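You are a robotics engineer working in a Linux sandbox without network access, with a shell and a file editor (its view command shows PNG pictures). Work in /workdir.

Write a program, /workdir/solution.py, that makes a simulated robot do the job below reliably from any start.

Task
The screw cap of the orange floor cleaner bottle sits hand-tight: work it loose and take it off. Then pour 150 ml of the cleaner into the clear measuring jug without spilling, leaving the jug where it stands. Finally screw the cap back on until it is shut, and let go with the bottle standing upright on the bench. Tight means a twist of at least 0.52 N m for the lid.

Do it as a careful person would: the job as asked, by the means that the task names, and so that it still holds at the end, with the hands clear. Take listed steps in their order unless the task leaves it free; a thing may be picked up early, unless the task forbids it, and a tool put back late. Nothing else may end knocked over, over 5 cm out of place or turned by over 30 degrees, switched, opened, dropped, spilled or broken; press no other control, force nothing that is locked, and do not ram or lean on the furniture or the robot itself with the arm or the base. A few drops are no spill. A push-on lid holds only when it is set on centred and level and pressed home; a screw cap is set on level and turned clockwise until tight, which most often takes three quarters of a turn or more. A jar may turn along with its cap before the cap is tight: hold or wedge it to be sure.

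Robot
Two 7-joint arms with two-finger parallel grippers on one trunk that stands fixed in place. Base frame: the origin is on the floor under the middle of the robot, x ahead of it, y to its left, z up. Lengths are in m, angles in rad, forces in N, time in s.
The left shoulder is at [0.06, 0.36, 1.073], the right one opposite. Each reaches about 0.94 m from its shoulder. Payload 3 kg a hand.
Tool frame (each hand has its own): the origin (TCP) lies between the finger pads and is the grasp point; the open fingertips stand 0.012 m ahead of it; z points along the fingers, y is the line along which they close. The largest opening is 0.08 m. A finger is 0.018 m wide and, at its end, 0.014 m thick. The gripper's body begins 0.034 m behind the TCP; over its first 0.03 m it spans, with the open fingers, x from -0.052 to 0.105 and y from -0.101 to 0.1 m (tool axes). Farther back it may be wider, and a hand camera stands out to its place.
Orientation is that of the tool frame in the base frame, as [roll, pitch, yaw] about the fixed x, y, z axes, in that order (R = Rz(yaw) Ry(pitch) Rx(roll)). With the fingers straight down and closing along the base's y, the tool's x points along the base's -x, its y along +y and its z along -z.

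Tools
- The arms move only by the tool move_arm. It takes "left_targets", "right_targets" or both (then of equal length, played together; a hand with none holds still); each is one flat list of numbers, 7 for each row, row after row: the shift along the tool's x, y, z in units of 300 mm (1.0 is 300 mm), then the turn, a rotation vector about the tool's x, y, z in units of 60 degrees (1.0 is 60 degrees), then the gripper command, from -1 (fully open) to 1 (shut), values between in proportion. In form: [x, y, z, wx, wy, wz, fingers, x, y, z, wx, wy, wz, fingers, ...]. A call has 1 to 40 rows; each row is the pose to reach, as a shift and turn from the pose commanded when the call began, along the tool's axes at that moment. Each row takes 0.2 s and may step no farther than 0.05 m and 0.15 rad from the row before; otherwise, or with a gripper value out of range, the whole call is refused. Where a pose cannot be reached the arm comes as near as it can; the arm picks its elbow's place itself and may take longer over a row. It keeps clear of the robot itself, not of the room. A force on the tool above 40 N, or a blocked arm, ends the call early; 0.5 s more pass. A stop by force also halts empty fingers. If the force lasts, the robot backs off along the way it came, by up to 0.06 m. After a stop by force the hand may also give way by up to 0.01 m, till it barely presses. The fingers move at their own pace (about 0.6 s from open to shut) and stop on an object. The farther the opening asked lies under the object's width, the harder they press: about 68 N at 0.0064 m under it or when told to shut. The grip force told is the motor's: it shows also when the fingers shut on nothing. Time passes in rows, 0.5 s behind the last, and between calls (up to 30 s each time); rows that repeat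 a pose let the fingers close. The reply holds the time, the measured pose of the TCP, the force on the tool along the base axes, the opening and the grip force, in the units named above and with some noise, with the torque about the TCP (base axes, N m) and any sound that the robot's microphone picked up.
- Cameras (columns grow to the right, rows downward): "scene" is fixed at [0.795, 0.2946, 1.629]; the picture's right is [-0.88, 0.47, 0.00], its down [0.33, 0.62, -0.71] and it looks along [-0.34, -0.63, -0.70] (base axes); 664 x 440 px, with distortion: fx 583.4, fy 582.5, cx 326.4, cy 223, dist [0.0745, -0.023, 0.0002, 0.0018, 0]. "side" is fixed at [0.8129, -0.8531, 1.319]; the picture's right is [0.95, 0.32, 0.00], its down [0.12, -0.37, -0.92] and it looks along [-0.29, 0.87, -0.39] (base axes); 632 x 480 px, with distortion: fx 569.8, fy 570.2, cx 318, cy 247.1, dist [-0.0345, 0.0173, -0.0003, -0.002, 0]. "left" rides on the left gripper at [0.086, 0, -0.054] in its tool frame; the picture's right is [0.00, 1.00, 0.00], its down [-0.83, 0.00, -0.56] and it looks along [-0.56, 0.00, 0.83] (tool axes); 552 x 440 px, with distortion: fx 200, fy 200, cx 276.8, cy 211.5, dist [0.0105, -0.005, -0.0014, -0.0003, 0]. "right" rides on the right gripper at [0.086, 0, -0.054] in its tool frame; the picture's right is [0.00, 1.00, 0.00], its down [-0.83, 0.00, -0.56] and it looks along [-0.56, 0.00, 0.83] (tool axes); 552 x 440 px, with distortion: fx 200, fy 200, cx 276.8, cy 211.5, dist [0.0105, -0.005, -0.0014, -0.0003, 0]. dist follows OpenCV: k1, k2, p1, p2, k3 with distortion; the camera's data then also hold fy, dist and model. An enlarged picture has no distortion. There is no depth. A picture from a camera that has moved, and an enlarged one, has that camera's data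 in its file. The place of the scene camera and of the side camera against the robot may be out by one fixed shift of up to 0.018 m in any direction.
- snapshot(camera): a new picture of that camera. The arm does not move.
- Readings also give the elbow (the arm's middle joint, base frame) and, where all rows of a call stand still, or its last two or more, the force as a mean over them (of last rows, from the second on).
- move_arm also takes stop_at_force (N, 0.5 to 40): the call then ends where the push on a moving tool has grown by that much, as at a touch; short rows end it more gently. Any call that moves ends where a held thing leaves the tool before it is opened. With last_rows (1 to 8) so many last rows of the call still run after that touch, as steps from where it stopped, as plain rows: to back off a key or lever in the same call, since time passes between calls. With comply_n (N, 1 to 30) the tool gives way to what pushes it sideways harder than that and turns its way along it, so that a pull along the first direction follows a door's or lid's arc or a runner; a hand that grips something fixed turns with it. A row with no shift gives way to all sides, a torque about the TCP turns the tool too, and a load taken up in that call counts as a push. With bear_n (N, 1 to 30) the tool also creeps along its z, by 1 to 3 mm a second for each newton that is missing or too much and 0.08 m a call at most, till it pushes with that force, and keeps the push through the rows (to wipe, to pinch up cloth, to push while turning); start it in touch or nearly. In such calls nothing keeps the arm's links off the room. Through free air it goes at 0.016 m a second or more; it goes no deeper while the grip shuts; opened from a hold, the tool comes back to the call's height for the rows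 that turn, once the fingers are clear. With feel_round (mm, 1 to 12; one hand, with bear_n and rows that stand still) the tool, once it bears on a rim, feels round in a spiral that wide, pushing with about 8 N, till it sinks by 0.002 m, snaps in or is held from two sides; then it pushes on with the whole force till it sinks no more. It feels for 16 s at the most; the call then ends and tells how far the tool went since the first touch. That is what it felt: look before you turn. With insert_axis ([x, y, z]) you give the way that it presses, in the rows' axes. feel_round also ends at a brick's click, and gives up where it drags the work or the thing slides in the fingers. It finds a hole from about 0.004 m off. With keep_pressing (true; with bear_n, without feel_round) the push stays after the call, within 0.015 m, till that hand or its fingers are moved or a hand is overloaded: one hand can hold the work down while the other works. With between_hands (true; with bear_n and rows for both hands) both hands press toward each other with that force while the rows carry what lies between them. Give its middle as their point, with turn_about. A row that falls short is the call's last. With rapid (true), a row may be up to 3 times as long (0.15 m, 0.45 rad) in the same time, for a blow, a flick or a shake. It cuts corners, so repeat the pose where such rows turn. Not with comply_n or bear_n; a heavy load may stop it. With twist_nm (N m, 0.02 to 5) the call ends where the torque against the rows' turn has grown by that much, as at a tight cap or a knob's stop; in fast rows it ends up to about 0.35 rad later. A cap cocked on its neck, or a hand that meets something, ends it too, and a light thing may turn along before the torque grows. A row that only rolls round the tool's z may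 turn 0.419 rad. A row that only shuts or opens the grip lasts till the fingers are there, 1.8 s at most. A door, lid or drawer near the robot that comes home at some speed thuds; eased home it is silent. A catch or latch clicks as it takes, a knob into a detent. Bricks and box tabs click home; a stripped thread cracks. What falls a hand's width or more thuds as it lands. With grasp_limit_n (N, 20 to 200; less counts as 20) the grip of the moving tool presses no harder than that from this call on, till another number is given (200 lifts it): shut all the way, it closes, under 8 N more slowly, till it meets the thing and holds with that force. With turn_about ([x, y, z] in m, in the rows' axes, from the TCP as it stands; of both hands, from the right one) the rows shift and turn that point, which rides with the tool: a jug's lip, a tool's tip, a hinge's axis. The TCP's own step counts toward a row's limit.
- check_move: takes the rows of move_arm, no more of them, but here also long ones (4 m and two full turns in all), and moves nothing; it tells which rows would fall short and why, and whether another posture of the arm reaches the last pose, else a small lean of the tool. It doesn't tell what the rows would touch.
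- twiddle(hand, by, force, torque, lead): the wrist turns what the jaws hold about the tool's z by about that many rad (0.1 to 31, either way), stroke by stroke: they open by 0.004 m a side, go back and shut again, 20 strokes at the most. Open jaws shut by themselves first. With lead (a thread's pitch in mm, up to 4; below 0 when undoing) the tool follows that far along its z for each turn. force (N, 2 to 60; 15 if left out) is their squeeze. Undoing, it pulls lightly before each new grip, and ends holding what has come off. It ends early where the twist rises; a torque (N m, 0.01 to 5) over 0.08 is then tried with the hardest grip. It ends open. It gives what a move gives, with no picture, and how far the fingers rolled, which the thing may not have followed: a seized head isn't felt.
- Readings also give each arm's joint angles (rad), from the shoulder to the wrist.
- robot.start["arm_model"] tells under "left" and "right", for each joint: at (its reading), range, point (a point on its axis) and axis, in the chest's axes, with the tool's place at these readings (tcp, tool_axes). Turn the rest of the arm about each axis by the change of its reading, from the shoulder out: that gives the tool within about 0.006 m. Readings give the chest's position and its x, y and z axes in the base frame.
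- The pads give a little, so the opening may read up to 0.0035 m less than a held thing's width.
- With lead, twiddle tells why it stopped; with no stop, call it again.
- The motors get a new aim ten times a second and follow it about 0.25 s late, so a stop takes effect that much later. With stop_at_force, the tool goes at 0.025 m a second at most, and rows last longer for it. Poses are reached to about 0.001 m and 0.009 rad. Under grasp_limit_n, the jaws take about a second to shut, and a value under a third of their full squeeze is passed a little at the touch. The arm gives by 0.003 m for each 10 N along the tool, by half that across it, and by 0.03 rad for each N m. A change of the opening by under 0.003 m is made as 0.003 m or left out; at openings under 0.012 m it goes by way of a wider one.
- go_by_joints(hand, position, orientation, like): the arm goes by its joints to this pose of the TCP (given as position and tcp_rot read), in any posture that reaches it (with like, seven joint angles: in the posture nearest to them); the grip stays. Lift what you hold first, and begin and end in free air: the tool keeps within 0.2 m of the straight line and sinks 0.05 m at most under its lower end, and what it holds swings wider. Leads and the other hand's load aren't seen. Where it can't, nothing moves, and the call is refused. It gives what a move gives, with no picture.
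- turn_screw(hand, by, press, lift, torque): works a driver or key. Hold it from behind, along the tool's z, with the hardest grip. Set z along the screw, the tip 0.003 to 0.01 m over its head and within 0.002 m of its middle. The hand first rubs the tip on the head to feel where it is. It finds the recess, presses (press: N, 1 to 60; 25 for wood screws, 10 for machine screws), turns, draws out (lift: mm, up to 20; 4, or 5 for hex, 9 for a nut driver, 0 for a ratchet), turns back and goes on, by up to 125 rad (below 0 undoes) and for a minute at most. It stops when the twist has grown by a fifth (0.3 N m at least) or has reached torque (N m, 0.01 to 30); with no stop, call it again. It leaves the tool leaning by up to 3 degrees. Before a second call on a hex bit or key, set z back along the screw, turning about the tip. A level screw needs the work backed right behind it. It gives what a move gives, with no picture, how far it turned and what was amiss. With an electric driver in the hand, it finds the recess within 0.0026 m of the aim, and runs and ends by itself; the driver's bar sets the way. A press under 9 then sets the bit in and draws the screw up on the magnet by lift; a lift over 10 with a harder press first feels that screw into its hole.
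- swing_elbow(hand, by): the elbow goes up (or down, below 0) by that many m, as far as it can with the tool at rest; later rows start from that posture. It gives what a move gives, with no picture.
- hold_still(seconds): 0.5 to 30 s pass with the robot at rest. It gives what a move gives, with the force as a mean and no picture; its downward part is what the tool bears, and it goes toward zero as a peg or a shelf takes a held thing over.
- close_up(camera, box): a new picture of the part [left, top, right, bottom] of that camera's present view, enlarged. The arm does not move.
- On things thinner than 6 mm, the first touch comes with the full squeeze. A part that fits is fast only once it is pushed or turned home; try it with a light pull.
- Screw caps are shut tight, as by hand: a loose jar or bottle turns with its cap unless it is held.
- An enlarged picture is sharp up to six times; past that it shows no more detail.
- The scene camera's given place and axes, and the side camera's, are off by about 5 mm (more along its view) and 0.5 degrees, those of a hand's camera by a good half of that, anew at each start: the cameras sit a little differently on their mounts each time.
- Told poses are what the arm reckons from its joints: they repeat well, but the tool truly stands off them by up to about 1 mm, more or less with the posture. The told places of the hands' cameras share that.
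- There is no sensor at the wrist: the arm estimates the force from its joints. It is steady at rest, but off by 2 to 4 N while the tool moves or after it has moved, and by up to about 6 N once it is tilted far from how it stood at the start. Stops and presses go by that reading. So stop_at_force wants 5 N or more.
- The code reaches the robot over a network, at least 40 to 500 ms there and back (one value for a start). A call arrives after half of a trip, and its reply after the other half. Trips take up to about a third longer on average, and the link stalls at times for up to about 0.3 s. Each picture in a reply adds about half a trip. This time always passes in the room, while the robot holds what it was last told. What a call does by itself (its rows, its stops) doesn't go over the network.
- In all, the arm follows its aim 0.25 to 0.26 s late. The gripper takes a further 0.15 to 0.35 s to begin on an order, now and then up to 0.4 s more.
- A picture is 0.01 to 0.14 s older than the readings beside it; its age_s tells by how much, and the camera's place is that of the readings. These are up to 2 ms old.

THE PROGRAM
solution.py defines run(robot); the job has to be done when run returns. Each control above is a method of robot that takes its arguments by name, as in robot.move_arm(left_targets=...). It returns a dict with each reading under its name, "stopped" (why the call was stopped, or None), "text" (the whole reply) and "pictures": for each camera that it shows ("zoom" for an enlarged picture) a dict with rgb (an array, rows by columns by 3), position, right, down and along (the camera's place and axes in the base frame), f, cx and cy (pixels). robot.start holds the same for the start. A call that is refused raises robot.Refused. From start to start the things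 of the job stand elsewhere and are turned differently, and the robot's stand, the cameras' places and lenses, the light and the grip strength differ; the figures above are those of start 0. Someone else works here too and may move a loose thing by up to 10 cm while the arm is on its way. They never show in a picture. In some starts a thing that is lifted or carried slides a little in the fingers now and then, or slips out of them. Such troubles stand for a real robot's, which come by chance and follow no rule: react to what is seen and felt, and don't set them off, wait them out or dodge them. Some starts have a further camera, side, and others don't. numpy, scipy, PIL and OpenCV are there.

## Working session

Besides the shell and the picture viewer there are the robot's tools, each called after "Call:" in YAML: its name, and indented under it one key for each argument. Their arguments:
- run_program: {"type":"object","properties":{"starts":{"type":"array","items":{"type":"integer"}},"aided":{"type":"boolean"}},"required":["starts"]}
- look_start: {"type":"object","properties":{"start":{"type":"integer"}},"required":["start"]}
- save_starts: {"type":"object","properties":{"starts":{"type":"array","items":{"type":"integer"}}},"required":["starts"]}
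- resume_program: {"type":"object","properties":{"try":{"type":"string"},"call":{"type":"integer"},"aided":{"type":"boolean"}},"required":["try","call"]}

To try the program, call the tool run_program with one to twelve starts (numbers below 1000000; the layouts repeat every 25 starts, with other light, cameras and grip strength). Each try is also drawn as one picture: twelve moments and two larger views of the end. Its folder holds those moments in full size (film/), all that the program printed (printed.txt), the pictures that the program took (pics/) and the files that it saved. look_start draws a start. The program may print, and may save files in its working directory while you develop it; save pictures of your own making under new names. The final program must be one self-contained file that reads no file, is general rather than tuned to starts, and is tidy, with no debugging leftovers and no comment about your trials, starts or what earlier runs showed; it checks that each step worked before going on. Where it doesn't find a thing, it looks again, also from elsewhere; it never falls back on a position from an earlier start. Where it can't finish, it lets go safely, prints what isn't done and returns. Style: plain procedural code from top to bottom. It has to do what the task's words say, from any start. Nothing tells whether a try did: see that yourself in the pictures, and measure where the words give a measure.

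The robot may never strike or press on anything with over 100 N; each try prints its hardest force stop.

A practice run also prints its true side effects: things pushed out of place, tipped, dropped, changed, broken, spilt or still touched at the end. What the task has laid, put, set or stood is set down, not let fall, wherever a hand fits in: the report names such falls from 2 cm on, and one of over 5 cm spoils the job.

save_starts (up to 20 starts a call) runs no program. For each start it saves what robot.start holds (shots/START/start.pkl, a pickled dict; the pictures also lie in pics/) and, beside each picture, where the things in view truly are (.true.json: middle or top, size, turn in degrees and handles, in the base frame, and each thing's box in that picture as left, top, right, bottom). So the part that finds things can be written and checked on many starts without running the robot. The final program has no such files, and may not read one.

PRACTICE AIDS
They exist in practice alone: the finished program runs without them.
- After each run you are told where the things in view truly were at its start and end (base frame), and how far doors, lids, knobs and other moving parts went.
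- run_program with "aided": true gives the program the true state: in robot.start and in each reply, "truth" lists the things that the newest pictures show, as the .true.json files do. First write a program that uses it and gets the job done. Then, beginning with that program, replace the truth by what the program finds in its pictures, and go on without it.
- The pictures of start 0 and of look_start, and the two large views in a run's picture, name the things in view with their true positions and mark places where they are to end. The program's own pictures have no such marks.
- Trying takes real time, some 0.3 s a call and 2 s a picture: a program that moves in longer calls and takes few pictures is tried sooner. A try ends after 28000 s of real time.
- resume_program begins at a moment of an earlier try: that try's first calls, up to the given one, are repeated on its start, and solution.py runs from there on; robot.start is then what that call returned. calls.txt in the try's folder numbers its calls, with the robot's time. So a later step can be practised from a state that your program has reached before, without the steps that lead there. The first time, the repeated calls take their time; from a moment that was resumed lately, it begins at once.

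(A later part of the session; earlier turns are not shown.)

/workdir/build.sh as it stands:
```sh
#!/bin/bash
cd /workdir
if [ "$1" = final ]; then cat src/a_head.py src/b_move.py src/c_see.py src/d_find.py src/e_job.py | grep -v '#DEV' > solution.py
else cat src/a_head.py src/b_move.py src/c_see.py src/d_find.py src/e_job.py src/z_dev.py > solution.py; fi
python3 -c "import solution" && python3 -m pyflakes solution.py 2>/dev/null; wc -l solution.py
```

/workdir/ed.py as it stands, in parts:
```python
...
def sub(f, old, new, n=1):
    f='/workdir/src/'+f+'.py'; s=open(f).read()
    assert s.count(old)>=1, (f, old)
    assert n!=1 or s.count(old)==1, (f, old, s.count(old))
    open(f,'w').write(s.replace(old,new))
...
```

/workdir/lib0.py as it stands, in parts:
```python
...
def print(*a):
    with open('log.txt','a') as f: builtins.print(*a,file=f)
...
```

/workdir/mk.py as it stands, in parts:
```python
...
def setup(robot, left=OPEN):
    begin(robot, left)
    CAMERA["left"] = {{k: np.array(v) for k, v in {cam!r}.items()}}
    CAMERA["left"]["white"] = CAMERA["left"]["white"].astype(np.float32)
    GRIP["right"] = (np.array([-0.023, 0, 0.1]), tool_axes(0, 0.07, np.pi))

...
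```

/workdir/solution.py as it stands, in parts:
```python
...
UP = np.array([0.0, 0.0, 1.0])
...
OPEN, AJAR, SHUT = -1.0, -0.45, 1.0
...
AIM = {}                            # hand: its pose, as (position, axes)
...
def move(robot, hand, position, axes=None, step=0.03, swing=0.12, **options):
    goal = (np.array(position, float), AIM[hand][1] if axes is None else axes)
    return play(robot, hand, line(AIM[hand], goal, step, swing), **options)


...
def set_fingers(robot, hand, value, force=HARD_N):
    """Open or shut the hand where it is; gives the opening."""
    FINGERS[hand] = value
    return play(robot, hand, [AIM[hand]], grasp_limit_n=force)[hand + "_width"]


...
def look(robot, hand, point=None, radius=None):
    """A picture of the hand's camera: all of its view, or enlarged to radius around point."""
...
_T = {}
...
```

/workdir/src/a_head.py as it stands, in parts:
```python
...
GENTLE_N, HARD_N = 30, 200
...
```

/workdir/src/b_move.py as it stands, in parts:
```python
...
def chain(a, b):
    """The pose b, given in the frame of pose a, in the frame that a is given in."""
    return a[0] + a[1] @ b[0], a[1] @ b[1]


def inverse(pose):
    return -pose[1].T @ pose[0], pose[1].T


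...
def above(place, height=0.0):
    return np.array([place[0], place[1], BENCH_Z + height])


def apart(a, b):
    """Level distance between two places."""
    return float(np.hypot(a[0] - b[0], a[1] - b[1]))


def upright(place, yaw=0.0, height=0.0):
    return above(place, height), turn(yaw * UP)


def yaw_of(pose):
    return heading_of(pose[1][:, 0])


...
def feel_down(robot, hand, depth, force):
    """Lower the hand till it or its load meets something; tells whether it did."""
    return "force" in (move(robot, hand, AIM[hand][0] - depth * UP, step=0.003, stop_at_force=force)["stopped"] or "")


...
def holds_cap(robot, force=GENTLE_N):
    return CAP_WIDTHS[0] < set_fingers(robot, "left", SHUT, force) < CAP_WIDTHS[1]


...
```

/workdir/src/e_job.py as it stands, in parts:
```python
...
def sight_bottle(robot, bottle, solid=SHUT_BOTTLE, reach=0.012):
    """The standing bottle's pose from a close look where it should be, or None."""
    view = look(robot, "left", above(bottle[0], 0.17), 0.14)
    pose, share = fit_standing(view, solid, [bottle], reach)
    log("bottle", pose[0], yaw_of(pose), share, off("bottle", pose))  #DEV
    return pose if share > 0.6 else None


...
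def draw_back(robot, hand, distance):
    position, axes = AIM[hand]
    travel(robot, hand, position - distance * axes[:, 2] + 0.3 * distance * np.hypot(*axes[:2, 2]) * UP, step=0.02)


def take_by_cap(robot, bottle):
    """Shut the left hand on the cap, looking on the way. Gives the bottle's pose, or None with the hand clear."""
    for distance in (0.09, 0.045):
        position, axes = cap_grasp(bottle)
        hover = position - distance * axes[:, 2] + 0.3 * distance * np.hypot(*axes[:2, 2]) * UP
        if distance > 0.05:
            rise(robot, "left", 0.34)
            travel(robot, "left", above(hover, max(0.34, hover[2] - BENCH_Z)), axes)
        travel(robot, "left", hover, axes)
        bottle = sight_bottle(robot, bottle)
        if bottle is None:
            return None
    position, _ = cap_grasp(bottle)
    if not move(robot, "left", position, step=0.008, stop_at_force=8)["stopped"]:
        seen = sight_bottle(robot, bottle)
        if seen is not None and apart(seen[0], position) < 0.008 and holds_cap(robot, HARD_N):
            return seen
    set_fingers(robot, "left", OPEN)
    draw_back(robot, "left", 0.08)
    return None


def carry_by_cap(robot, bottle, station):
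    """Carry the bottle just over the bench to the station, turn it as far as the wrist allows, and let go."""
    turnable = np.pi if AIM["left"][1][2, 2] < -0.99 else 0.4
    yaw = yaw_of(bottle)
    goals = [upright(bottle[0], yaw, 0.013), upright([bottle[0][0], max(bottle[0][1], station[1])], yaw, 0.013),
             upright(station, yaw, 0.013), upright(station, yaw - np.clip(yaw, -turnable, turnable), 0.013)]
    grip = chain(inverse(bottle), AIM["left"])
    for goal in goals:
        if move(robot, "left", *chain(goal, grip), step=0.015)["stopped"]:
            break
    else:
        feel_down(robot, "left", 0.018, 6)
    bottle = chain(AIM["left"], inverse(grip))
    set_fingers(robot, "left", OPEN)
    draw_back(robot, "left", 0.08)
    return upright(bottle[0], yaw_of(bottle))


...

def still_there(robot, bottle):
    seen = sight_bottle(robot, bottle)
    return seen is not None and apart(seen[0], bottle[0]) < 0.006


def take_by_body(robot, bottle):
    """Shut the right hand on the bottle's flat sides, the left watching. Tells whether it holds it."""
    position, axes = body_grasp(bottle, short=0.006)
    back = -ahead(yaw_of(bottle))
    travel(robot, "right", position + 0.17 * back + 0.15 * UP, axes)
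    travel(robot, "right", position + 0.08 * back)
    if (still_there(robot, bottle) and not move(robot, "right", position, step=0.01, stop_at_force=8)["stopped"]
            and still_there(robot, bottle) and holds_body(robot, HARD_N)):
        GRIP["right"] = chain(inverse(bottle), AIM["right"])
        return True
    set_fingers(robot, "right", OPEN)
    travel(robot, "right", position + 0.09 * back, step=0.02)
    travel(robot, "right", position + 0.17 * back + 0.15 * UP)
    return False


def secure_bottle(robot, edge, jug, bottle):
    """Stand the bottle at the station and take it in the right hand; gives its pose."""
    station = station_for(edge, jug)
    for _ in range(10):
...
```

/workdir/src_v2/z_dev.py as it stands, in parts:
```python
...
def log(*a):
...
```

View /workdir/runs/032_start15/film.png

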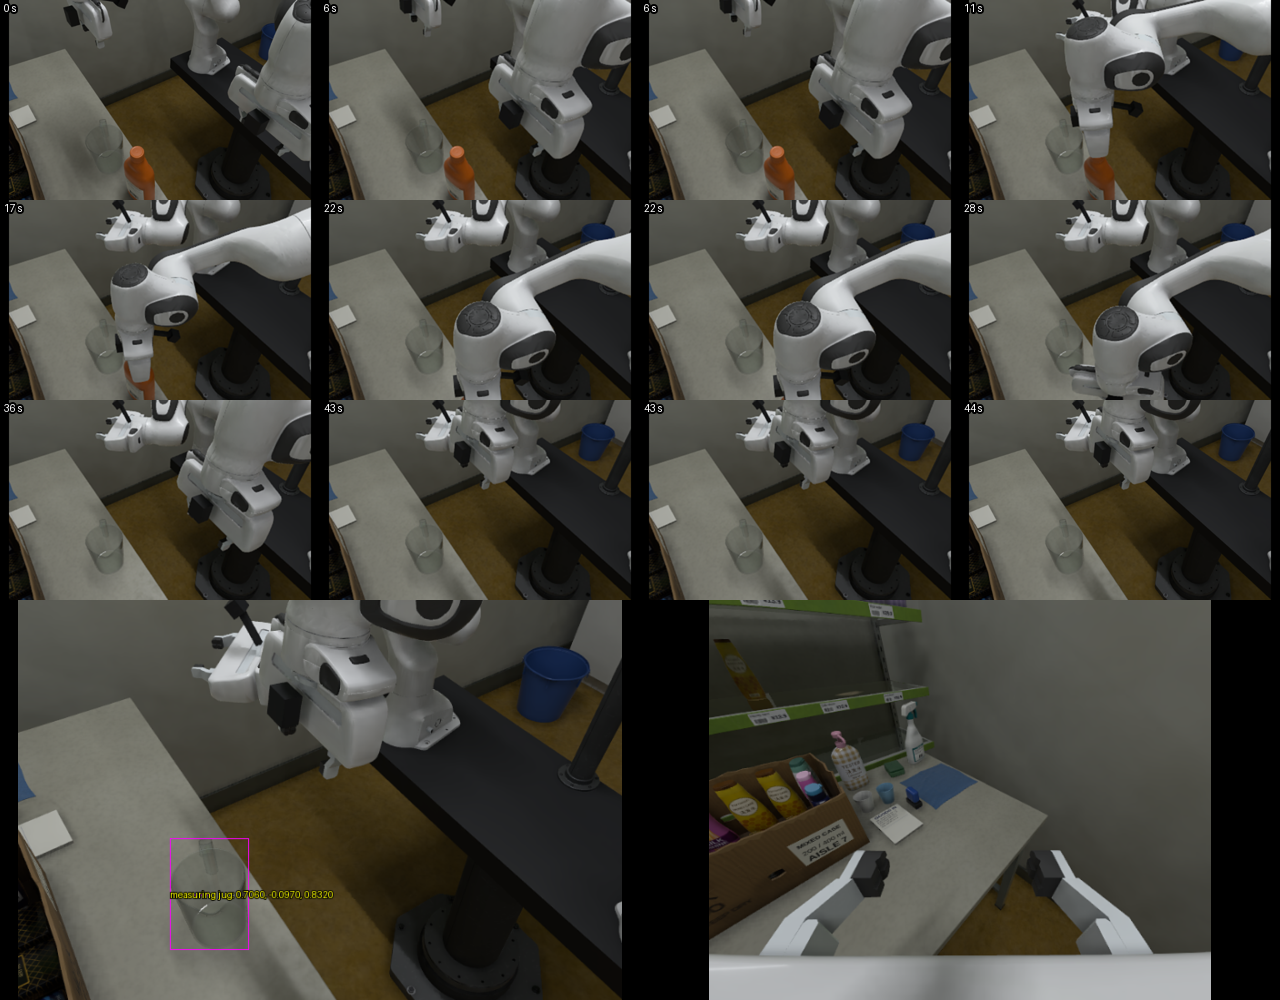

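View /workdir/v/a.png

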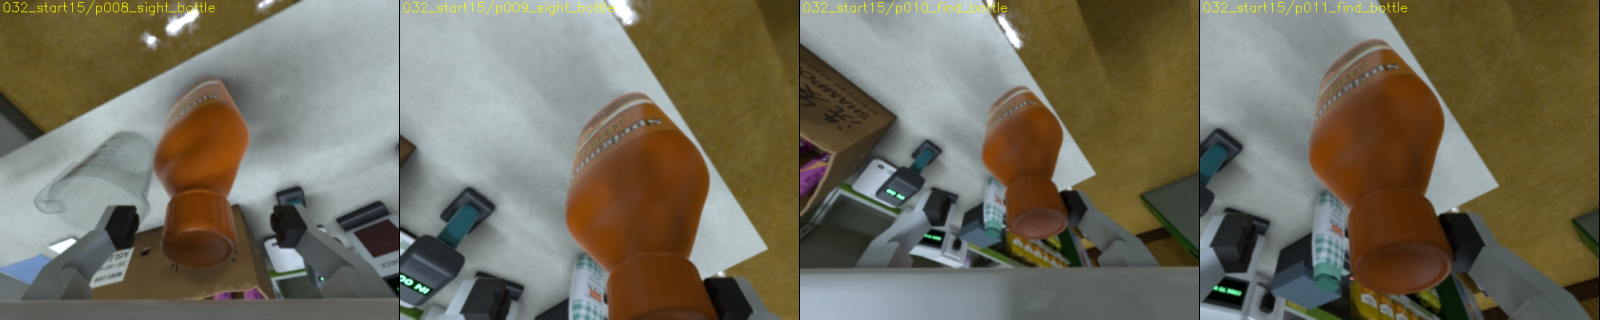

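```bash
cd /workdir; cat mk.py; cat src/z_dev.py; cat ed.py; cat src/c_see.py src/d_find.py; for r in runs/03[12]_*; do echo $r $(grep -m6 -o "w=0.03[0-9]*" $r/log.txt | tr '\n' ' '); done
```

```text
# usage: mk.py run picN bodyfile : dev build + state of that run embedded + test run
import sys,glob,data,subprocess,numpy as np,re
run,n,body=sys.argv[1],int(sys.argv[2]),sys.argv[3]
subprocess.run(['./build.sh'])
d=data.load(glob.glob(f'runs/{run}/p{n:03d}_*.pkl')[0])
cam={k:(np.asarray(v).tolist()) for k,v in d['camera'].items()}
s=open('t_head.py').read()+f'''
def setup(robot, left=OPEN):
    begin(robot, left)
    CAMERA["left"] = {{k: np.array(v) for k, v in {cam!r}.items()}}
    CAMERA["left"]["white"] = CAMERA["left"]["white"].astype(np.float32)
    GRIP["right"] = (np.array([-0.023, 0, 0.1]), tool_axes(0, 0.07, np.pi))

'''+open(body).read()
open('solution.py','a').write(s)



import builtins, pickle, sys
_T = {}
_N = [0]
def log(*a):
    if len(a) == 2 and isinstance(a[1], dict) and a[0] in ("left", "right"):
        h, r = a
        for t in r.get("truth", []): _T[t["name"]] = t
        s = "%s t=%.0f p=%s F=%s Tz=%.2f w=%.4f q=%s %s" % (h[0].upper(), r["t"], np.round(AIM[h][0], 4).tolist(), r[h + "_contact_force"], r[h + "_wrist_torque"][2], r[h + "_width"], np.round(r[h + "_joint angles"], 1).tolist(), (r.get("stopped") or "")[:110])
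        extra = {k: v for k, v in r.items() if k in ("heard", "fingers rolled", "strokes")}
        if extra: s += " EXTRA " + str(extra)
    else:
        s = "# %d " % _N[0] + " ".join(str(np.round(x, 4).tolist()) if isinstance(x, (np.ndarray, float, np.floating)) else str(x) for x in a)
    with open("log.txt", "a") as f: builtins.print(s, file=f)
def note(reply, hand):
    fresh = []
    for t in reply.get("truth", []):
        _T[t["name"]] = t; fresh.append(t["name"])
    _N[0] += 1
    keep = {k: v for k, v in _T.items() if k in ("lid", "floor cleaner bottle", "measuring jug")}
    pic = dict(next(iter(reply["pictures"].values())))
    pic["png"] = cv2.imencode(".png", pic.pop("rgb"))[1]
    tag = sys._getframe(2).f_code.co_name
    pickle.dump({"pic": pic, "truth": keep, "fresh": fresh, "aim": dict(AIM), "hand": hand, "camera": CAMERA[hand], "caller": sys._getframe(3).f_code.co_name}, open("p%03d_%s.pkl" % (_N[0], tag), "wb"))
def off(kind, x):
    t = _T.get({"jug": "measuring jug", "cap": "lid", "heldcap": "lid"}.get(kind, "floor cleaner bottle"))
    if t is None: return ""
    c = np.array(t["centre"]); mm = lambda v: np.round(v * 1000, 1).tolist()
    if kind == "jug": return "OFF %s" % mm((x - c + 0.0165 * ahead(np.radians(t["yaw"])))[:2])
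    mid = x[0] + x[1][:, 2] * (0.012 if "cap" in kind else 0.124)
    return "OFF %s yaw %.0f tilt %.1f/%s" % (mm(mid - c), (np.degrees(yaw_of(x)) - t["yaw"] + 90) % 180 - 90, np.degrees(lean_of(x)), t["tilt"])
import re
def sub(f, old, new, n=1):
    f='/workdir/src/'+f+'.py'; s=open(f).read()
    assert s.count(old)>=1, (f, old)
    assert n!=1 or s.count(old)==1, (f, old, s.count(old))
    open(f,'w').write(s.replace(old,new))
def func(f, name, new):
    f='/workdir/src/'+f+'.py'; s=open(f).read()
    m=re.search(r'^def %s\(.*?(?=^def |^# -----|^[A-Z_]+ = |\Z)'%name, s, re.S|re.M)
    assert m, name
    tail = '\n\n\n' if m.end()<len(s) else '\n'
    open(f,'w').write(s[:m.start()]+(new.strip('\n')+tail if new.strip() else '')+s[m.end():])
# ---------------------------------------------------------------- pictures

def project(view, points):
    ray = np.asarray(points, float) - view["position"]
    depth = np.maximum(ray @ view["axes"][:, 2], 0.01)
    return view["centre"] + view["f"] * (ray @ view["axes"][:, :2]) / depth[..., None]


def remounted(view, error):
    """The view from a camera that sits off its told place by a shift and a turn, in its own axes."""
    return dict(view, position=view["position"] + view["axes"] @ error[:3], axes=view["axes"] @ turn(error[3:]))


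def as_view(picture):
    return dict(position=np.array(picture["position"]), f=picture["f"], centre=np.array([picture["cx"], picture["cy"]]),
                axes=np.array([picture["right"], picture["down"], picture["along"]]).T)


def learn_camera(robot, hand):
    """Note the camera's lens and mount, and its colour cast on the grey bench under it."""
    picture = robot.snapshot(camera=hand)["pictures"][hand]
    view = as_view(picture)
    size = np.array(picture["rgb"].shape[1::-1])
    bench = np.clip(project(view, grid([0.73, view["position"][1]], [0.07, 0.22], 0.01)), 0, size - 1).astype(int)
    position, axes = chain(inverse(AIM[hand]), (view["position"], view["axes"]))
    CAMERA[hand] = dict(view, position=position, axes=axes, size=size, error=np.zeros(6),
                        white=np.median(picture["rgb"][bench[:, 1], bench[:, 0]], axis=0).astype(np.float32))


def look(robot, hand, point=None, radius=None):
    """A picture of the hand's camera: all of its view, or enlarged to radius around point."""
    camera = CAMERA[hand]
    middle = half = camera["size"] / 2
    if point is not None:
        local = AIM[hand][1].T @ (point - AIM[hand][0])
        depth = max((local - camera["position"]) @ camera["axes"][:, 2], 0.05)
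        half = half * np.clip(camera["f"] * radius / depth / half[1], 1 / 6, 1)
        middle = np.clip(project(camera, local), half, camera["size"] - half)
    reply = robot.close_up(camera=hand, box=np.round(np.r_[middle - half, middle + half]).astype(int).tolist())
    picture = reply["pictures"]["zoom"]
    note(reply, hand)  #DEV
    colour = cv2.GaussianBlur(picture["rgb"].astype(np.float32), (0, 0), 1) / camera["white"]
    return remounted(dict(as_view(picture), colour=colour), camera["error"])


def grid(middle, span, step):
    """Places on the bench up to span from middle."""
    xs, ys = (np.arange(-s, s + step / 2, step) for s in np.broadcast_to(span, 2))
    return np.stack(np.meshgrid(middle[0] + xs, middle[1] + ys, [BENCH_Z]), -1).reshape(-1, 3)


def sample(image, pixels, outside=0.0):
    """The image's values between its pixels."""
    flat = pixels.reshape(-1, 2).T[::-1]
    return map_coordinates(image, flat, order=1, cval=outside).reshape(pixels.shape[:-1])


def without_hand(view, hand):
    """The view with the palm and the camera of that hand blanked out."""
    blank = np.zeros(view["colour"].shape[:2], np.uint8)
    corners = np.array(list(np.ndindex(2, 2, 2))) * 2 - 1
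    for middle, half in (([0.0, 0.0, -0.07], [0.03, 0.103, 0.036]), ([0.075, 0.0, -0.06], [0.032, 0.018, 0.022])):
        pixels = project(view, (middle + corners * half) @ AIM[hand][1].T + AIM[hand][0])
        cv2.fillConvexPoly(blank, cv2.convexHull(pixels.astype(np.int32)), 1)
    return dict(view, colour=np.where(blank[..., None], np.nan, view["colour"]))


def orangeness(view):
    """Near 0.7 on the bottle and its cap, under 0.4 on cardboard and floor, 0 on what is grey or pink."""
    red, green, blue = np.moveaxis(view["colour"], -1, 0) + 0.02
    return np.clip(np.log(red / green) - 2 * np.maximum(np.log(blue / green), 0), 0, 0.7)


# ---------------------------------------------------------------- outlines

def rings(profile):
    """A solid as a stack of rings."""
    angle = np.linspace(0, 2 * np.pi, 48, endpoint=False)
    z, a, b, power = np.asarray(profile, float).T[..., None]
    size = (np.abs(np.cos(angle)) ** power + np.abs(np.sin(angle)) ** power) ** (-1 / power)
    return np.stack([a * size * np.cos(angle), b * size * np.sin(angle), z + 0 * size], -1)


OPEN_BOTTLE = rings(BODY_PROFILE + NECK_PROFILE)
CAP = rings(CAP_PROFILE)
LYING_CAP = (CAP - CAP_H / 2 * UP) @ turn([0.0, DOWN, 0.0]).T + 0.0192 * UP
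SHUT_BOTTLE = np.concatenate([rings(BODY_PROFILE), CAP[:1] * 0.87 + CAP_SEAT_Z * UP, CAP + CAP_SEAT_Z * UP])


def outline(view, solid):
    """Marks on the solid's outline in the view, each between two of its points, with outward normals."""
    height, width = view["colour"].shape[:2]
    flat = project(view, solid.reshape(-1, 3))
    count = solid.shape[1]
    cover = np.zeros((height, width), np.uint8)
    sides = []
    for first in range(0, len(flat) - count, count):
        hull = first + cv2.convexHull(flat[first:first + 2 * count].astype(np.float32), returnPoints=False)[:, 0]
        cv2.fillConvexPoly(cover, np.round(flat[hull] * 16).astype(np.int32), 1, shift=4)
        sides.append(np.c_[hull, np.roll(hull, -1)])
    sides = np.concatenate(sides)
    along = flat[sides[:, 1]] - flat[sides[:, 0]]
    length = np.linalg.norm(along, axis=1) + 1e-9
    marks = np.minimum(np.ceil(length / 5), 80).astype(int)
    side = np.repeat(np.arange(len(sides)), marks)
    share = np.concatenate([(np.arange(n) + 0.5) / n for n in marks])[:, None]
    normal = (along[side] / length[side, None]) @ [[0, -1], [1, 0]]
    pixel = flat[sides[side, 0]] + share * along[side]
    free = sample(cover.astype(np.float32), pixel + 2 * normal, outside=1.0) < 0.5
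    return sides[side[free]], share[free], normal[free], np.minimum(length / marks, 5)[side[free]]


def marks_on(solid, sides, share):
    points = solid.reshape(-1, 3)
    return (1 - share) * points[sides[:, 0]] + share * points[sides[:, 1]]


def steepest_drop(image, pixel, normal, reach):
    """How far along each normal the image drops most steeply, and by how much."""
    steps = np.arange(-np.ceil(reach) - 3, np.ceil(reach) + 4)
    profile = sample(image, pixel[:, None] + steps[:, None] * normal[:, None], outside=np.nan)
    drop = np.nan_to_num(profile[:, :-4] - profile[:, 4:])
    best = 1 + np.argmax(drop[:, 1:-1] * (1 - 0.3 * (steps[3:-3] / steps[-3]) ** 2), axis=1)
    before, peak, after = (drop[np.arange(len(best)), best + k] for k in (-1, 0, 1))
    fine = np.clip(0.5 * (after - before) / np.maximum(2 * peak - before - after, 1e-6), -1, 1)
    return steps[2:-2][best] + fine, peak


def fit_outline(views, images, scene, guess, spread, reach, least_drop=0.12):
    """Fit values so that a solid's outline lies where the images drop.

    scene(values, view) gives the view as corrected and the solid. spread is how far each value may
    plausibly lie from its guess, reach how far off the outline may be at first (m).
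    Gives the values and the share of the outline that was confirmed.
    """
    guess, spread = np.array(guess, float), np.maximum(spread, 1e-7)
    values = guess.copy()
    for reach in np.geomspace(reach, 0.0015, 7):
        found = []
        for view, image in zip(views, images):
            seen, solid = scene(values, view)
            sides, share, normal, length = outline(seen, solid)
            points = marks_on(solid, sides, share)
            pixel = project(seen, points)
            size = np.linalg.norm(points - seen["position"], axis=1) / seen["f"]
            offset, drop = steepest_drop(image, pixel, normal, max(reach / np.median(np.r_[size, 0.001]), 2.5))
            length = length * np.isfinite(sample(image, pixel + 3 * normal) + sample(image, pixel - 3 * normal))
            found.append((view, sides, share, normal, pixel + offset[:, None] * normal, size, length, drop))
        size, length, drop = (np.concatenate([part[k] for part in found]) for k in (5, 6, 7))
        if ((drop > least_drop) & (length > 0)).sum() < 10:
            return guess, 0.0

        def misfit(trial):
            gaps = []
            for view, sides, share, normal, target, *_ in found:
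                seen, solid = scene(trial, view)
                gaps.append(((project(seen, marks_on(solid, sides, share)) - target) * normal).sum(1))
            return np.concatenate(gaps) * size

        slope = np.stack([misfit(values + 0.01 * step) for step in np.diag(spread)], 1)
        slope = (slope - misfit(values)[:, None]) / 0.01
        slack = np.maximum(reach / 3, size)
        for _ in range(5):
            gap = misfit(values)
            weight = (drop > least_drop) * length / 20 / (slack ** 2 + gap ** 2)
            values += spread * np.linalg.solve(slope.T @ (weight[:, None] * slope) + np.eye(len(values)),
                                               (guess - values) / spread - slope.T @ (weight * gap))
    confirmed = (drop > least_drop) & (np.abs(misfit(values)) < 2 * slack)
    return values, float(length[confirmed].sum() / length.sum())


def fit_pose(views, solid, pose, shift, swing, reach, pivot=(0.0, 0.0, 0.0), mount=0.0):
    """Fit the pose of an orange solid, which may be off by shift and by swing about pivot, in its own axes.

    mount lets the camera's place be fitted too. Gives the pose, the share of the outline that was
    confirmed, and the camera's error.
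    """
    def posed(values):
        spin = turn(values[3:6])
        return chain(pose, (values[:3] + pivot - spin @ pivot, spin))

    def scene(values, view):
        position, axes = posed(values)
        return remounted(view, values[6:]), solid @ axes.T + position

    spread = np.r_[np.broadcast_to(shift, 3), np.broadcast_to(swing, 3), mount * np.repeat([0.003, 0.004], 3)]
    values, share = fit_outline(views, [orangeness(view) for view in views], scene, np.zeros(12), spread, reach)
    return posed(values), share, values[6:]


# ---------------------------------------------------------------- the things in a picture

def front_edge(view):
    """The x where the yellow floor gives way to the grey bench."""
    xs = np.arange(0.45, 0.76, 0.002)
    red, _, blue = np.moveaxis(view["colour"], -1, 0) + 0.02
    yellow = [np.median(sample(1 - blue / red, project(view, grid([x, -0.15], [0, 0.3], 0.01)))) for x in xs]
    return float(xs[2:-2][np.argmax(np.subtract(yellow[:-4], yellow[4:]))])


def spot_jug(view, places, slack):
    """Of the places, the one where faint edges best follow a jug's rim, foot and sides; and how well."""
    grey = np.log(view["colour"].mean(2) + 0.05)
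    slope = (cv2.Sobel(grey, -1, 1, 0) + 1j * cv2.Sobel(grey, -1, 0, 1)) ** 2
    blur = max(1.2, slack * view["f"] / np.linalg.norm(places.mean(0) - view["position"]))
    cos, sin, power = (cv2.GaussianBlur(part, (0, 0), blur) for part in (slope.real, slope.imag, np.abs(slope)))
    power += 2 * np.percentile(power, 30)
    power[cv2.dilate(orangeness(view), np.ones((5, 5))) > 0.25] = np.inf

    angle = np.linspace(0, 2 * np.pi, 32, endpoint=False)
    circle = np.c_[np.cos(angle), np.sin(angle), 0 * angle]
    foot, rim = JUG_FOOT_R * circle, JUG_RIM_R * circle + JUG_H * UP
    points = [places[:, None] + foot, places[:, None] + rim]
    tangents = [np.broadcast_to(np.cross(UP, circle), points[0].shape)] * 2
    eye = view["position"] - places
    cone = JUG_FOOT_R + (JUG_RIM_R - JUG_FOOT_R) * eye[:, 2] / JUG_H
    spread = np.arccos(np.minimum(cone / (np.hypot(eye[:, 0], eye[:, 1]) + 1e-6), 1))
    for side in (-spread, spread):
        bearing = np.arctan2(eye[:, 1], eye[:, 0]) + side
        out = np.c_[np.cos(bearing), np.sin(bearing), 0 * bearing][:, None]
        rise = (JUG_RIM_R - JUG_FOOT_R) * out + JUG_H * UP
        points.append(places[:, None] + JUG_FOOT_R * out + np.linspace(0.05, 0.95, 12)[:, None] * rise)
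        tangents.append(np.broadcast_to(rise / JUG_H, points[-1].shape))
    points, tangents = np.concatenate(points, 1), np.concatenate(tangents, 1)
    pixels = project(view, points)
    way = 2 * np.angle((project(view, points + 0.001 * tangents) - pixels) @ [1, 1j])
    score = -(sample(cos / power, pixels) * np.cos(way) + sample(sin / power, pixels) * np.sin(way)).mean(1)
    return places[score.argmax()], float(score.max())


def spot_bottle(view, places):
    """Of the places, the one where orange fills a standing bottle's middle and ends at its cap; and how well."""
    orange = np.clip((orangeness(view) - 0.35) / 0.25, 0, 1)
    inside = sample(orange, project(view, places[:, None] + np.linspace(0.01, 0.245, 24)[:, None] * UP))
    top = places + (CAP_SEAT_Z + CAP_H / 2) * UP
    sight = top - view["position"]
    across = np.cross(sight, UP)
    beyond = np.cross(across, sight)
    across, beyond = (v / (np.linalg.norm(v, axis=1, keepdims=True) + 1e-9) for v in (across, beyond))
    around = top[:, None] + 0.031 * np.stack([across, -across, beyond], 1)
    cap = top[:, None] + 0.012 * np.stack([across, -across, beyond], 1)
    score = (0.3 * inside[:, :16].mean(1) + 0.4 * inside[:, 16:].mean(1)
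             + 0.3 * (sample(orange, project(view, cap)) - sample(orange, project(view, around))).mean(1))
    return places[score.argmax()], float(score.max())


def spot_cap(view, places):
    """Of the places, the one where a patch of orange has the cap's size; and how well."""
    orange = np.clip((orangeness(view) - 0.3) / 0.25, 0, 1)
    angle = np.linspace(0, 2 * np.pi, 12, endpoint=False)
    circle = np.c_[np.cos(angle), np.sin(angle), 0 * angle] @ view["axes"].T
    middle = places[:, None] + 0.014 * UP
    inner, rim, around = (sample(orange, project(view, middle + radius * circle)) for radius in (0.011, 0.0165, 0.029))
    score = (np.maximum(inner, rim) - around).mean(1)
    return places[score.argmax()], float(score.max())


def is_hollow(view, place):
    """Whether the cap standing at place shows its dark inner wall instead of its top."""
    top = above(place, CAP_H)
    bearings = heading_of(top - view["position"]) + np.linspace(-0.9, 0.9, 9)
    far_side = np.array([ahead(bearing) for bearing in bearings])
    inside = top + np.linspace(0.003, 0.012, 6)[:, None, None] * far_side
    rim = top + 0.018 * np.r_[far_side, -far_side]
    inside, rim = (np.median(sample(view["colour"][..., 0], project(view, points))) for points in (inside, rim))
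    log("hollow", inside / rim)  #DEV
    return inside < 0.78 * rim


def fit_standing(view, solid, guesses, reach):
    """The best fit of a thing that stands on the bench, from any of the guessed poses."""
    fits = [fit_pose([view], solid, guess, [reach, reach, 0.002], [0, 0, 0.5], reach) for guess in guesses]
    pose, share, _ = max(fits, key=lambda fit: fit[1])
    return upright(pose[0], (yaw_of(pose) + np.pi / 2) % np.pi - np.pi / 2), share


def liquid(jug, depth):
    top = JUG_FLOOR_R + JUG_TAPER * depth
    return rings([(0, JUG_FLOOR_R, JUG_FLOOR_R, 2), (depth, top, top, 2)]) + jug + JUG_FLOOR_Z * UP


def millilitres(depth):
    flare = JUG_TAPER * depth
    return 1e6 * np.pi * depth * (JUG_FLOOR_R ** 2 + JUG_FLOOR_R * flare + flare ** 2 / 3)


def read_jug(view, empty, jug):
    """How much the jug holds (ml), by what has grown dark since the picture of it empty."""
    dark = np.log((empty["colour"][..., 0] + 0.02) / (view["colour"][..., 0] + 0.02))
    dark = np.clip(dark - np.median(dark), 0, 0.6)
    blue = np.log((view["colour"][..., 2] + 0.02) / (empty["colour"][..., 2] + 0.02))
    wet = (dark > 0.25) & (dark + blue - np.median(blue) > 0.1)
    depths = np.arange(0.0, 0.05, 0.002)
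    areas = []
    for depth in depths:
        cover = np.zeros(dark.shape, np.uint8)
        cv2.fillConvexPoly(cover, cv2.convexHull(project(view, liquid(jug, depth).reshape(-1, 3)).astype(np.int32)), 1)
        areas.append((cover.sum(), dark[cover > 0].sum() - 0.25 * cover.sum(), wet[cover > 0].sum()))
    area, gain, wet_area = np.array(areas, float).T
    if wet_area[-1] < 0.5 * area[0] and gain.max() < 0.1 * area[0]:
        return 25 * wet_area[-1] / area[0]
    guess = [*jug, max(depths[gain.argmax()], 0.004)]
    values, share = fit_outline([view], [dark], lambda values, view: (view, liquid(values[:3], values[3])),
                                guess, [0.008, 0.008, 0.004, 0.008], 0.006)
    log("level", guess[3], values[:3] - jug, values[3], share, millilitres(values[3]))  #DEV
    return millilitres(max(values[3], 0.002))


runs/031_start1 w=0.0386 w=0.0386 w=0.0386 w=0.0386 w=0.0386 w=0.0386
runs/031_start10 w=0.0384 w=0.0384 w=0.0384 w=0.0384 w=0.0384 w=0.0384
runs/031_start12 w=0.0388 w=0.0388 w=0.0388 w=0.0388 w=0.0388 w=0.0388
runs/031_start13 w=0.0388 w=0.0388 w=0.0388 w=0.0388 w=0.0388 w=0.0388
runs/031_start17 w=0.0387 w=0.0387 w=0.0387 w=0.0387 w=0.0387 w=0.0387
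runs/031_start21 w=0.0388 w=0.0388 w=0.0388 w=0.0388 w=0.0388 w=0.0388
runs/031_start5 w=0.0389 w=0.0389 w=0.0389 w=0.0389 w=0.0389 w=0.0389
runs/031_start8 w=0.0389 w=0.0389 w=0.0389 w=0.0389 w=0.0389 w=0.0389
runs/032_start14 w=0.0380 w=0.0380 w=0.0380 w=0.0380 w=0.0380 w=0.0380
runs/032_start15 w=0.0381 w=0.0381 w=0.0379 w=0.0379 w=0.0379 w=0.0379
runs/032_start16 w=0.0384 w=0.0384 w=0.0384 w=0.0384 w=0.0384 w=0.0384
runs/032_start19 w=0.0384 w=0.0384 w=0.0383 w=0.0383 w=0.0382 w=0.0382
runs/032_start20 w=0.0381 w=0.0381 w=0.0381 w=0.0381 w=0.0381 w=0.0381
runs/032_start22 w=0.0386 w=0.0386 w=0.0386 w=0.0386 w=0.0386 w=0.0386
runs/032_start23 w=0.0387 w=0.0387 w=0.0387 w=0.0387 w=0.0387 w=0.0387
runs/032_start24 w=0.0386 w=0.0386 w=0.0386 w=0.0386 w=0.0386 w=0.0386
```

```bash
cd /workdir; cat t_head.py; cat > /tmp/b1.py <<'EOF'
def state(robot, tag):
    r = robot.hold_still(seconds=0.5)
    look(robot, "left", AIM["left"][0] - 0.05 * UP, 0.1)
    t = _T["floor cleaner bottle"]
    print(tag, r["left_width"], r["left_grasp_force"], r["left_contact_force"], np.round(AIM["left"][0], 4), t["centre"], t["yaw"], t["tilt"])

def run(robot):
    setup(robot, SHUT)
    state(robot, "start")
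    set_fingers(robot, "left", SHUT, 20); state(robot, "relaxed")
    set_fingers(robot, "left", AJAR, 20); state(robot, "ajar")
    set_fingers(robot, "left", OPEN, 20); state(robot, "open")
    move(robot, "left", AIM["left"][0] + 0.01 * UP, step=0.005); state(robot, "up")
EOF
python mk.py 032_start15 8 /tmp/b1.py; tail -5 solution.py
```

```text
def lid(robot, tag):
    r = robot.snapshot(camera="left")
    t = [t for t in r["truth"] if t["name"] == "lid"]
    print(tag, np.round((np.array(t[0]["centre"]) - AIM["left"][0]) * 1000, 1) if t else None, t[0]["tilt"] if t else None, t[0]["yaw"] if t else None, "z", round(AIM["left"][0][2] - 0.76, 4))

def begin(robot, left=SHUT):
    for hand in ("left", "right"):
        read_pose(robot.start, hand)
        FINGERS[hand] = SHUT
    FINGERS["left"] = left
    return AIM["left"][0].copy(), AIM["left"][1].copy()
1225 solution.py
    state(robot, "start")
    set_fingers(robot, "left", SHUT, 20); state(robot, "relaxed")
    set_fingers(robot, "left", AJAR, 20); state(robot, "ajar")
    set_fingers(robot, "left", OPEN, 20); state(robot, "open")
    move(robot, "left", AIM["left"][0] + 0.01 * UP, step=0.005); state(robot, "up")
```

Call:
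resume_program:
  try: "032_start15"
  call: 25
  aided: true

```text
start 15: the program ran to its end; ended at 39 s after 14 calls; force stops 0; side effects: floor cleaner/cap is still touched; picture: runs/033_start15/film.png
truly, at the start (base frame, m): floor cleaner bottle middle [0.675, 0.082, 0.884], turned -74.0 degrees; measuring jug middle [0.706, -0.097, 0.832], turned -110.0 degrees; lid middle [0.675, 0.082, 0.999], turned -74.0 degrees
truly, at the end (base frame, m): floor cleaner bottle middle [0.68, 0.233, 0.893], turned -3.0 degrees; measuring jug middle [0.706, -0.097, 0.832], turned -110.0 degrees; lid middle [0.681, 0.232, 1.008], turned -3.0 degrees; returned shampoo flip lid middle [0.915, 0.435, 0.945], turned to -0.0 degrees (shut 0.0, open 150.0); hand scanner middle [0.99, 0.19, 0.844], turned 90.0 degrees; returned shampoo bottle middle [0.915, 0.435, 0.85], turned -90.0 degrees
truly, parts that move: returned shampoo flip lid turns from 0 (shut) to 150 (open) degrees: -0 at the start, -0 to -0 on the way, -0 at the end; print key slides from 0 (shut) to 2 (open) mm: -0 at the start, -0 to -0 on the way, -0 at the end
start 0.0379 68.0 [0.1, -0.7, -2.0] [0.6942 0.2159 1.0027] [0.697, 0.218, 0.884] -3.0 0
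relaxed 0.0382 22.1 [-1.4, -0.3, -3.2] [0.6937 0.2159 1.0028] [0.697, 0.218, 0.884] -3.0 0
ajar 0.0582 0.1 [-1.4, -0.8, 0.7] [0.6939 0.2158 1.003 ] [0.694, 0.221, 0.885] -3.0 3
open 0.08 0.0 [-1.9, -0.9, -0.4] [0.6939 0.2158 1.0029] [0.689, 0.225, 0.886] -3.0 5
up 0.08 0.0 [-2.3, -1.1, -6.0] [0.6938 0.2156 1.0115] [0.68, 0.233, 0.893] -3.0 1
```

```bash
cd /workdir; cat > /tmp/b1.py <<'EOF'
def state(robot, tag):
    r = robot.hold_still(seconds=0.5)
    look(robot, "left", AIM["left"][0] - 0.05 * UP, 0.1)
    t = _T["floor cleaner bottle"]
    print(tag, r["left_width"], r["left_grasp_force"], r["left_contact_force"], np.round(AIM["left"][0], 4), t["centre"], t["yaw"], t["tilt"])

def run(robot):
    setup(robot, OPEN)
    state(robot, "start")
    holds_cap(robot); state(robot, "held")
    b = carry_by_cap(robot, upright([0.6732, 0.0865], -1.2664), above([0.693, 0.216]))
    state(robot, "after")
EOF
python mk.py 032_start15 8 /tmp/b1.py
```

```text
1225 solution.py
```

Call:
resume_program:
  try: "032_start15"
  call: 19
  aided: true

```text
start 15: the program ran to its end; ended at 39 s after 14 calls; force stops 0; side effects: none; picture: runs/034_start15/film.png
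truly, at the start (base frame, m): floor cleaner bottle middle [0.675, 0.082, 0.884], turned -74.0 degrees; measuring jug middle [0.706, -0.097, 0.832], turned -110.0 degrees; lid middle [0.675, 0.082, 0.999], turned -74.0 degrees
truly, at the end (base frame, m): floor cleaner bottle middle [0.695, 0.217, 0.884], turned -3.0 degrees; measuring jug middle [0.706, -0.097, 0.832], turned -110.0 degrees; lid middle [0.695, 0.217, 0.999], turned -3.0 degrees; returned shampoo flip lid middle [0.915, 0.435, 0.945], turned to -0.0 degrees (shut 0.0, open 150.0); hand scanner middle [0.99, 0.19, 0.844], turned 90.0 degrees; returned shampoo bottle middle [0.915, 0.435, 0.85], turned -90.0 degrees
truly, parts that move: returned shampoo flip lid turns from 0 (shut) to 150 (open) degrees: -0 at the start, -0 to -0 on the way, -0 at the end; print key slides from 0 (shut) to 2 (open) mm: -0 at the start, -0 to -0 on the way, -0 at the end
start 0.08 0.1 [-1.7, 0.2, 1.0] [0.6736 0.0866 1.0014] [0.675, 0.082, 0.884] -74.0 0
held 0.0385 26.7 [-1.1, -0.2, 0.0] [0.6727 0.0863 1.0013] [0.675, 0.083, 0.884] -74.0 1
after 0.08 0.0 [-2.3, -0.8, -1.5] [0.693  0.2152 1.0826] [0.695, 0.217, 0.884] -3.0 0
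```

```bash
cd /workdir; cat > /tmp/b1.py <<'EOF'
def state(robot, tag):
    r = robot.hold_still(seconds=0.5)
    look(robot, "left", AIM["left"][0] - 0.05 * UP, 0.1)
    t = _T["floor cleaner bottle"]
    print(tag, r["left_width"], r["left_grasp_force"], r["left_contact_force"], np.round(AIM["left"][0], 4), t["centre"], t["yaw"], t["tilt"])

def run(robot):
    setup(robot, SHUT)
    state(robot, "start")
    set_fingers(robot, "left", AJAR, 20); state(robot, "ajar")
    print(feel_down(robot, "left", 0.012, 20)); state(robot, "down")
    set_fingers(robot, "left", OPEN, 20); state(robot, "open")
    move(robot, "left", AIM["left"][0] + 0.02 * UP, step=0.005); state(robot, "up")
EOF
python mk.py 032_start15 8 /tmp/b1.py
```

```text
1225 solution.py
```

Call:
resume_program:
  try: "032_start15"
  call: 25
  aided: true

```text
start 15: the program ran to its end; ended at 40 s after 14 calls; force stops 0; side effects: floor cleaner/cap is still touched; picture: runs/035_start15/film.png
truly, at the start (base frame, m): floor cleaner bottle middle [0.675, 0.082, 0.884], turned -74.0 degrees; measuring jug middle [0.706, -0.097, 0.832], turned -110.0 degrees; lid middle [0.675, 0.082, 0.999], turned -74.0 degrees
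truly, at the end (base frame, m): floor cleaner bottle middle [0.678, 0.234, 0.885], turned -3.0 degrees; measuring jug middle [0.706, -0.097, 0.832], turned -110.0 degrees; lid middle [0.68, 0.231, 1.0], turned -3.0 degrees; returned shampoo flip lid middle [0.915, 0.435, 0.945], turned to -0.0 degrees (shut 0.0, open 150.0); hand scanner middle [0.99, 0.19, 0.844], turned 90.0 degrees; returned shampoo bottle middle [0.915, 0.435, 0.85], turned -90.0 degrees
truly, parts that move: returned shampoo flip lid turns from 0 (shut) to 150 (open) degrees: -0 at the start, -0 to -0 on the way, -0 at the end; print key slides from 0 (shut) to 2 (open) mm: -0 at the start, -0 to -0 on the way, -0 at the end
start 0.0379 68.0 [0.1, -0.7, -2.0] [0.6942 0.2159 1.0027] [0.697, 0.218, 0.884] -3.0 0
ajar 0.058 0.1 [0.5, -0.8, 0.8] [0.6938 0.2157 1.0031] [0.694, 0.221, 0.885] -3.0 3
True
down 0.058 0.1 [-1.2, -0.1, 1.1] [0.6946 0.2155 1.0028] [0.694, 0.221, 0.885] -3.0 2
open 0.08 0.0 [-1.1, 0.2, 2.9] [0.6937 0.2161 1.0028] [0.689, 0.225, 0.886] -3.0 5
up 0.08 0.4 [-1.7, -0.2, 0.9] [0.694  0.2156 1.0212] [0.678, 0.234, 0.885] -3.0 2
```

```bash
cd /workdir; cat > /tmp/b1.py <<'EOF'
def state(robot, tag):
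    r = robot.hold_still(seconds=0.5)
    look(robot, "left", AIM["left"][0] - 0.05 * UP, 0.1)
    t = _T["floor cleaner bottle"]
    print(tag, r["left_width"], r["left_grasp_force"], r["left_contact_force"], np.round(AIM["left"][0], 4), t["centre"], t["yaw"], t["tilt"])

def run(robot):
    setup(robot, SHUT)
    position = AIM["left"][0]
    for attempt in range(4):
        set_fingers(robot, "left", OPEN); state(robot, "open")
        if attempt:
            feel_down(robot, "left", 0.012, 25); state(robot, "pressed")
        draw_back(robot, "left", 0.05); state(robot, "back")
        if not holds_cap(robot):
            break
        state(robot, "held")
        move(robot, "left", position + 0.01 * UP, step=0.01)
        feel_down(robot, "left", 0.018, 6); state(robot, "down")
    set_fingers(robot, "left", OPEN); state(robot, "end")
EOF
python mk.py 032_start15 8 /tmp/b1.py
```

```text
1225 solution.py
```

Call:
resume_program:
  try: "032_start15"
  call: 25
  aided: true

```text
start 15: the program ran to its end; ended at 41 s after 10 calls; force stops 0; side effects: none; picture: runs/036_start15/film.png
truly, at the start (base frame, m): floor cleaner bottle middle [0.675, 0.082, 0.884], turned -74.0 degrees; measuring jug middle [0.706, -0.097, 0.832], turned -110.0 degrees; lid middle [0.675, 0.082, 0.999], turned -74.0 degrees
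truly, at the end (base frame, m): floor cleaner bottle middle [0.675, 0.24, 0.884], turned -1.0 degrees; measuring jug middle [0.706, -0.097, 0.832], turned -110.0 degrees; lid middle [0.675, 0.24, 0.999], turned -1.0 degrees; returned shampoo flip lid middle [0.915, 0.435, 0.945], turned to -0.0 degrees (shut 0.0, open 150.0); hand scanner middle [0.99, 0.19, 0.844], turned 90.0 degrees; returned shampoo bottle middle [0.915, 0.435, 0.85], turned -90.0 degrees
truly, parts that move: returned shampoo flip lid turns from 0 (shut) to 150 (open) degrees: -0 at the start, -0 to -0 on the way, -0 at the end; print key slides from 0 (shut) to 2 (open) mm: -0 at the start, -0 to -0 on the way, -0 at the end
open 0.0796 0.2 [-0.7, -1.0, 0.2] [0.6938 0.2156 1.003 ] [0.689, 0.225, 0.886] -3.0 5
back 0.0796 0.0 [-1.7, -0.7, -5.5] [0.6934 0.2157 1.0512] [0.681, 0.233, 0.932] -3.0 1
end 0.0798 0.1 [-0.3, -2.0, 1.0] [0.6935 0.2158 1.0528] [0.675, 0.24, 0.884] -1.0 0
```

```bash
cd /workdir; cat > /tmp/e.py <<'EOF'
from ed import *
sub('e_job', 'apart(seen[0], position) < 0.008 and holds_cap(robot, HARD_N):', 'apart(seen[0], position) < 0.008 and holds_cap(robot):')
sub('e_job', '''    bottle = chain(AIM["left"], inverse(grip))
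    set_fingers(robot, "left", OPEN)
    draw_back(robot, "left", 0.08)
    return upright(bottle[0], yaw_of(bottle))
''', '''    bottle = chain(AIM["left"], inverse(grip))
    return leave_bottle(robot, upright(bottle[0], yaw_of(bottle)))
''')
sub('e_job', '''def still_there(robot, bottle):
    seen = sight_bottle(robot, bottle)
    return seen is not None and apart(seen[0], bottle[0]) < 0.006


''', '')
sub('e_job', '''def carry_by_cap(robot, bottle, station):''', '''def still_there(robot, bottle):
    seen = sight_bottle(robot, bottle)
    return seen is not None and apart(seen[0], bottle[0]) < 0.006


def leave_bottle(robot, bottle):
    """Take the left hand off the standing bottle; a cap that follows a finger is rubbed off first. Gives its pose."""
    position = AIM["left"][0]
    for attempt in range(4):
        if attempt:
            log("ODD rub")  #DEV
            feel_down(robot, "left", 0.008, 25)
            move(robot, "left", position + 0.01 * UP, step=0.005)
            holds_cap(robot)
            feel_down(robot, "left", 0.012, 6)
        bottle = sight_bottle(robot, bottle) or bottle
        set_fingers(robot, "left", OPEN)
        if still_there(robot, bottle):
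            break
    draw_back(robot, "left", 0.08)
    return bottle


def carry_by_cap(robot, bottle, station):''')
EOF
python /tmp/e.py; cat > /tmp/b1.py <<'EOF'
def state(robot, tag):
    r = robot.hold_still(seconds=0.5)
    look(robot, "left", AIM["left"][0] - 0.05 * UP, 0.1)
    t = _T["floor cleaner bottle"]
    print(tag, r["left_width"], r["left_grasp_force"], r["left_contact_force"], np.round(AIM["left"][0], 4), t["centre"], t["yaw"], t["tilt"])

def run(robot):
    setup(robot, SHUT)
    leave_bottle(robot, upright([0.694, 0.216], 0.0))
    state(robot, "end")
    print(open("log.txt").read())
EOF
python mk.py 032_start15 8 /tmp/b1.py
```

```text
1241 solution.py
```

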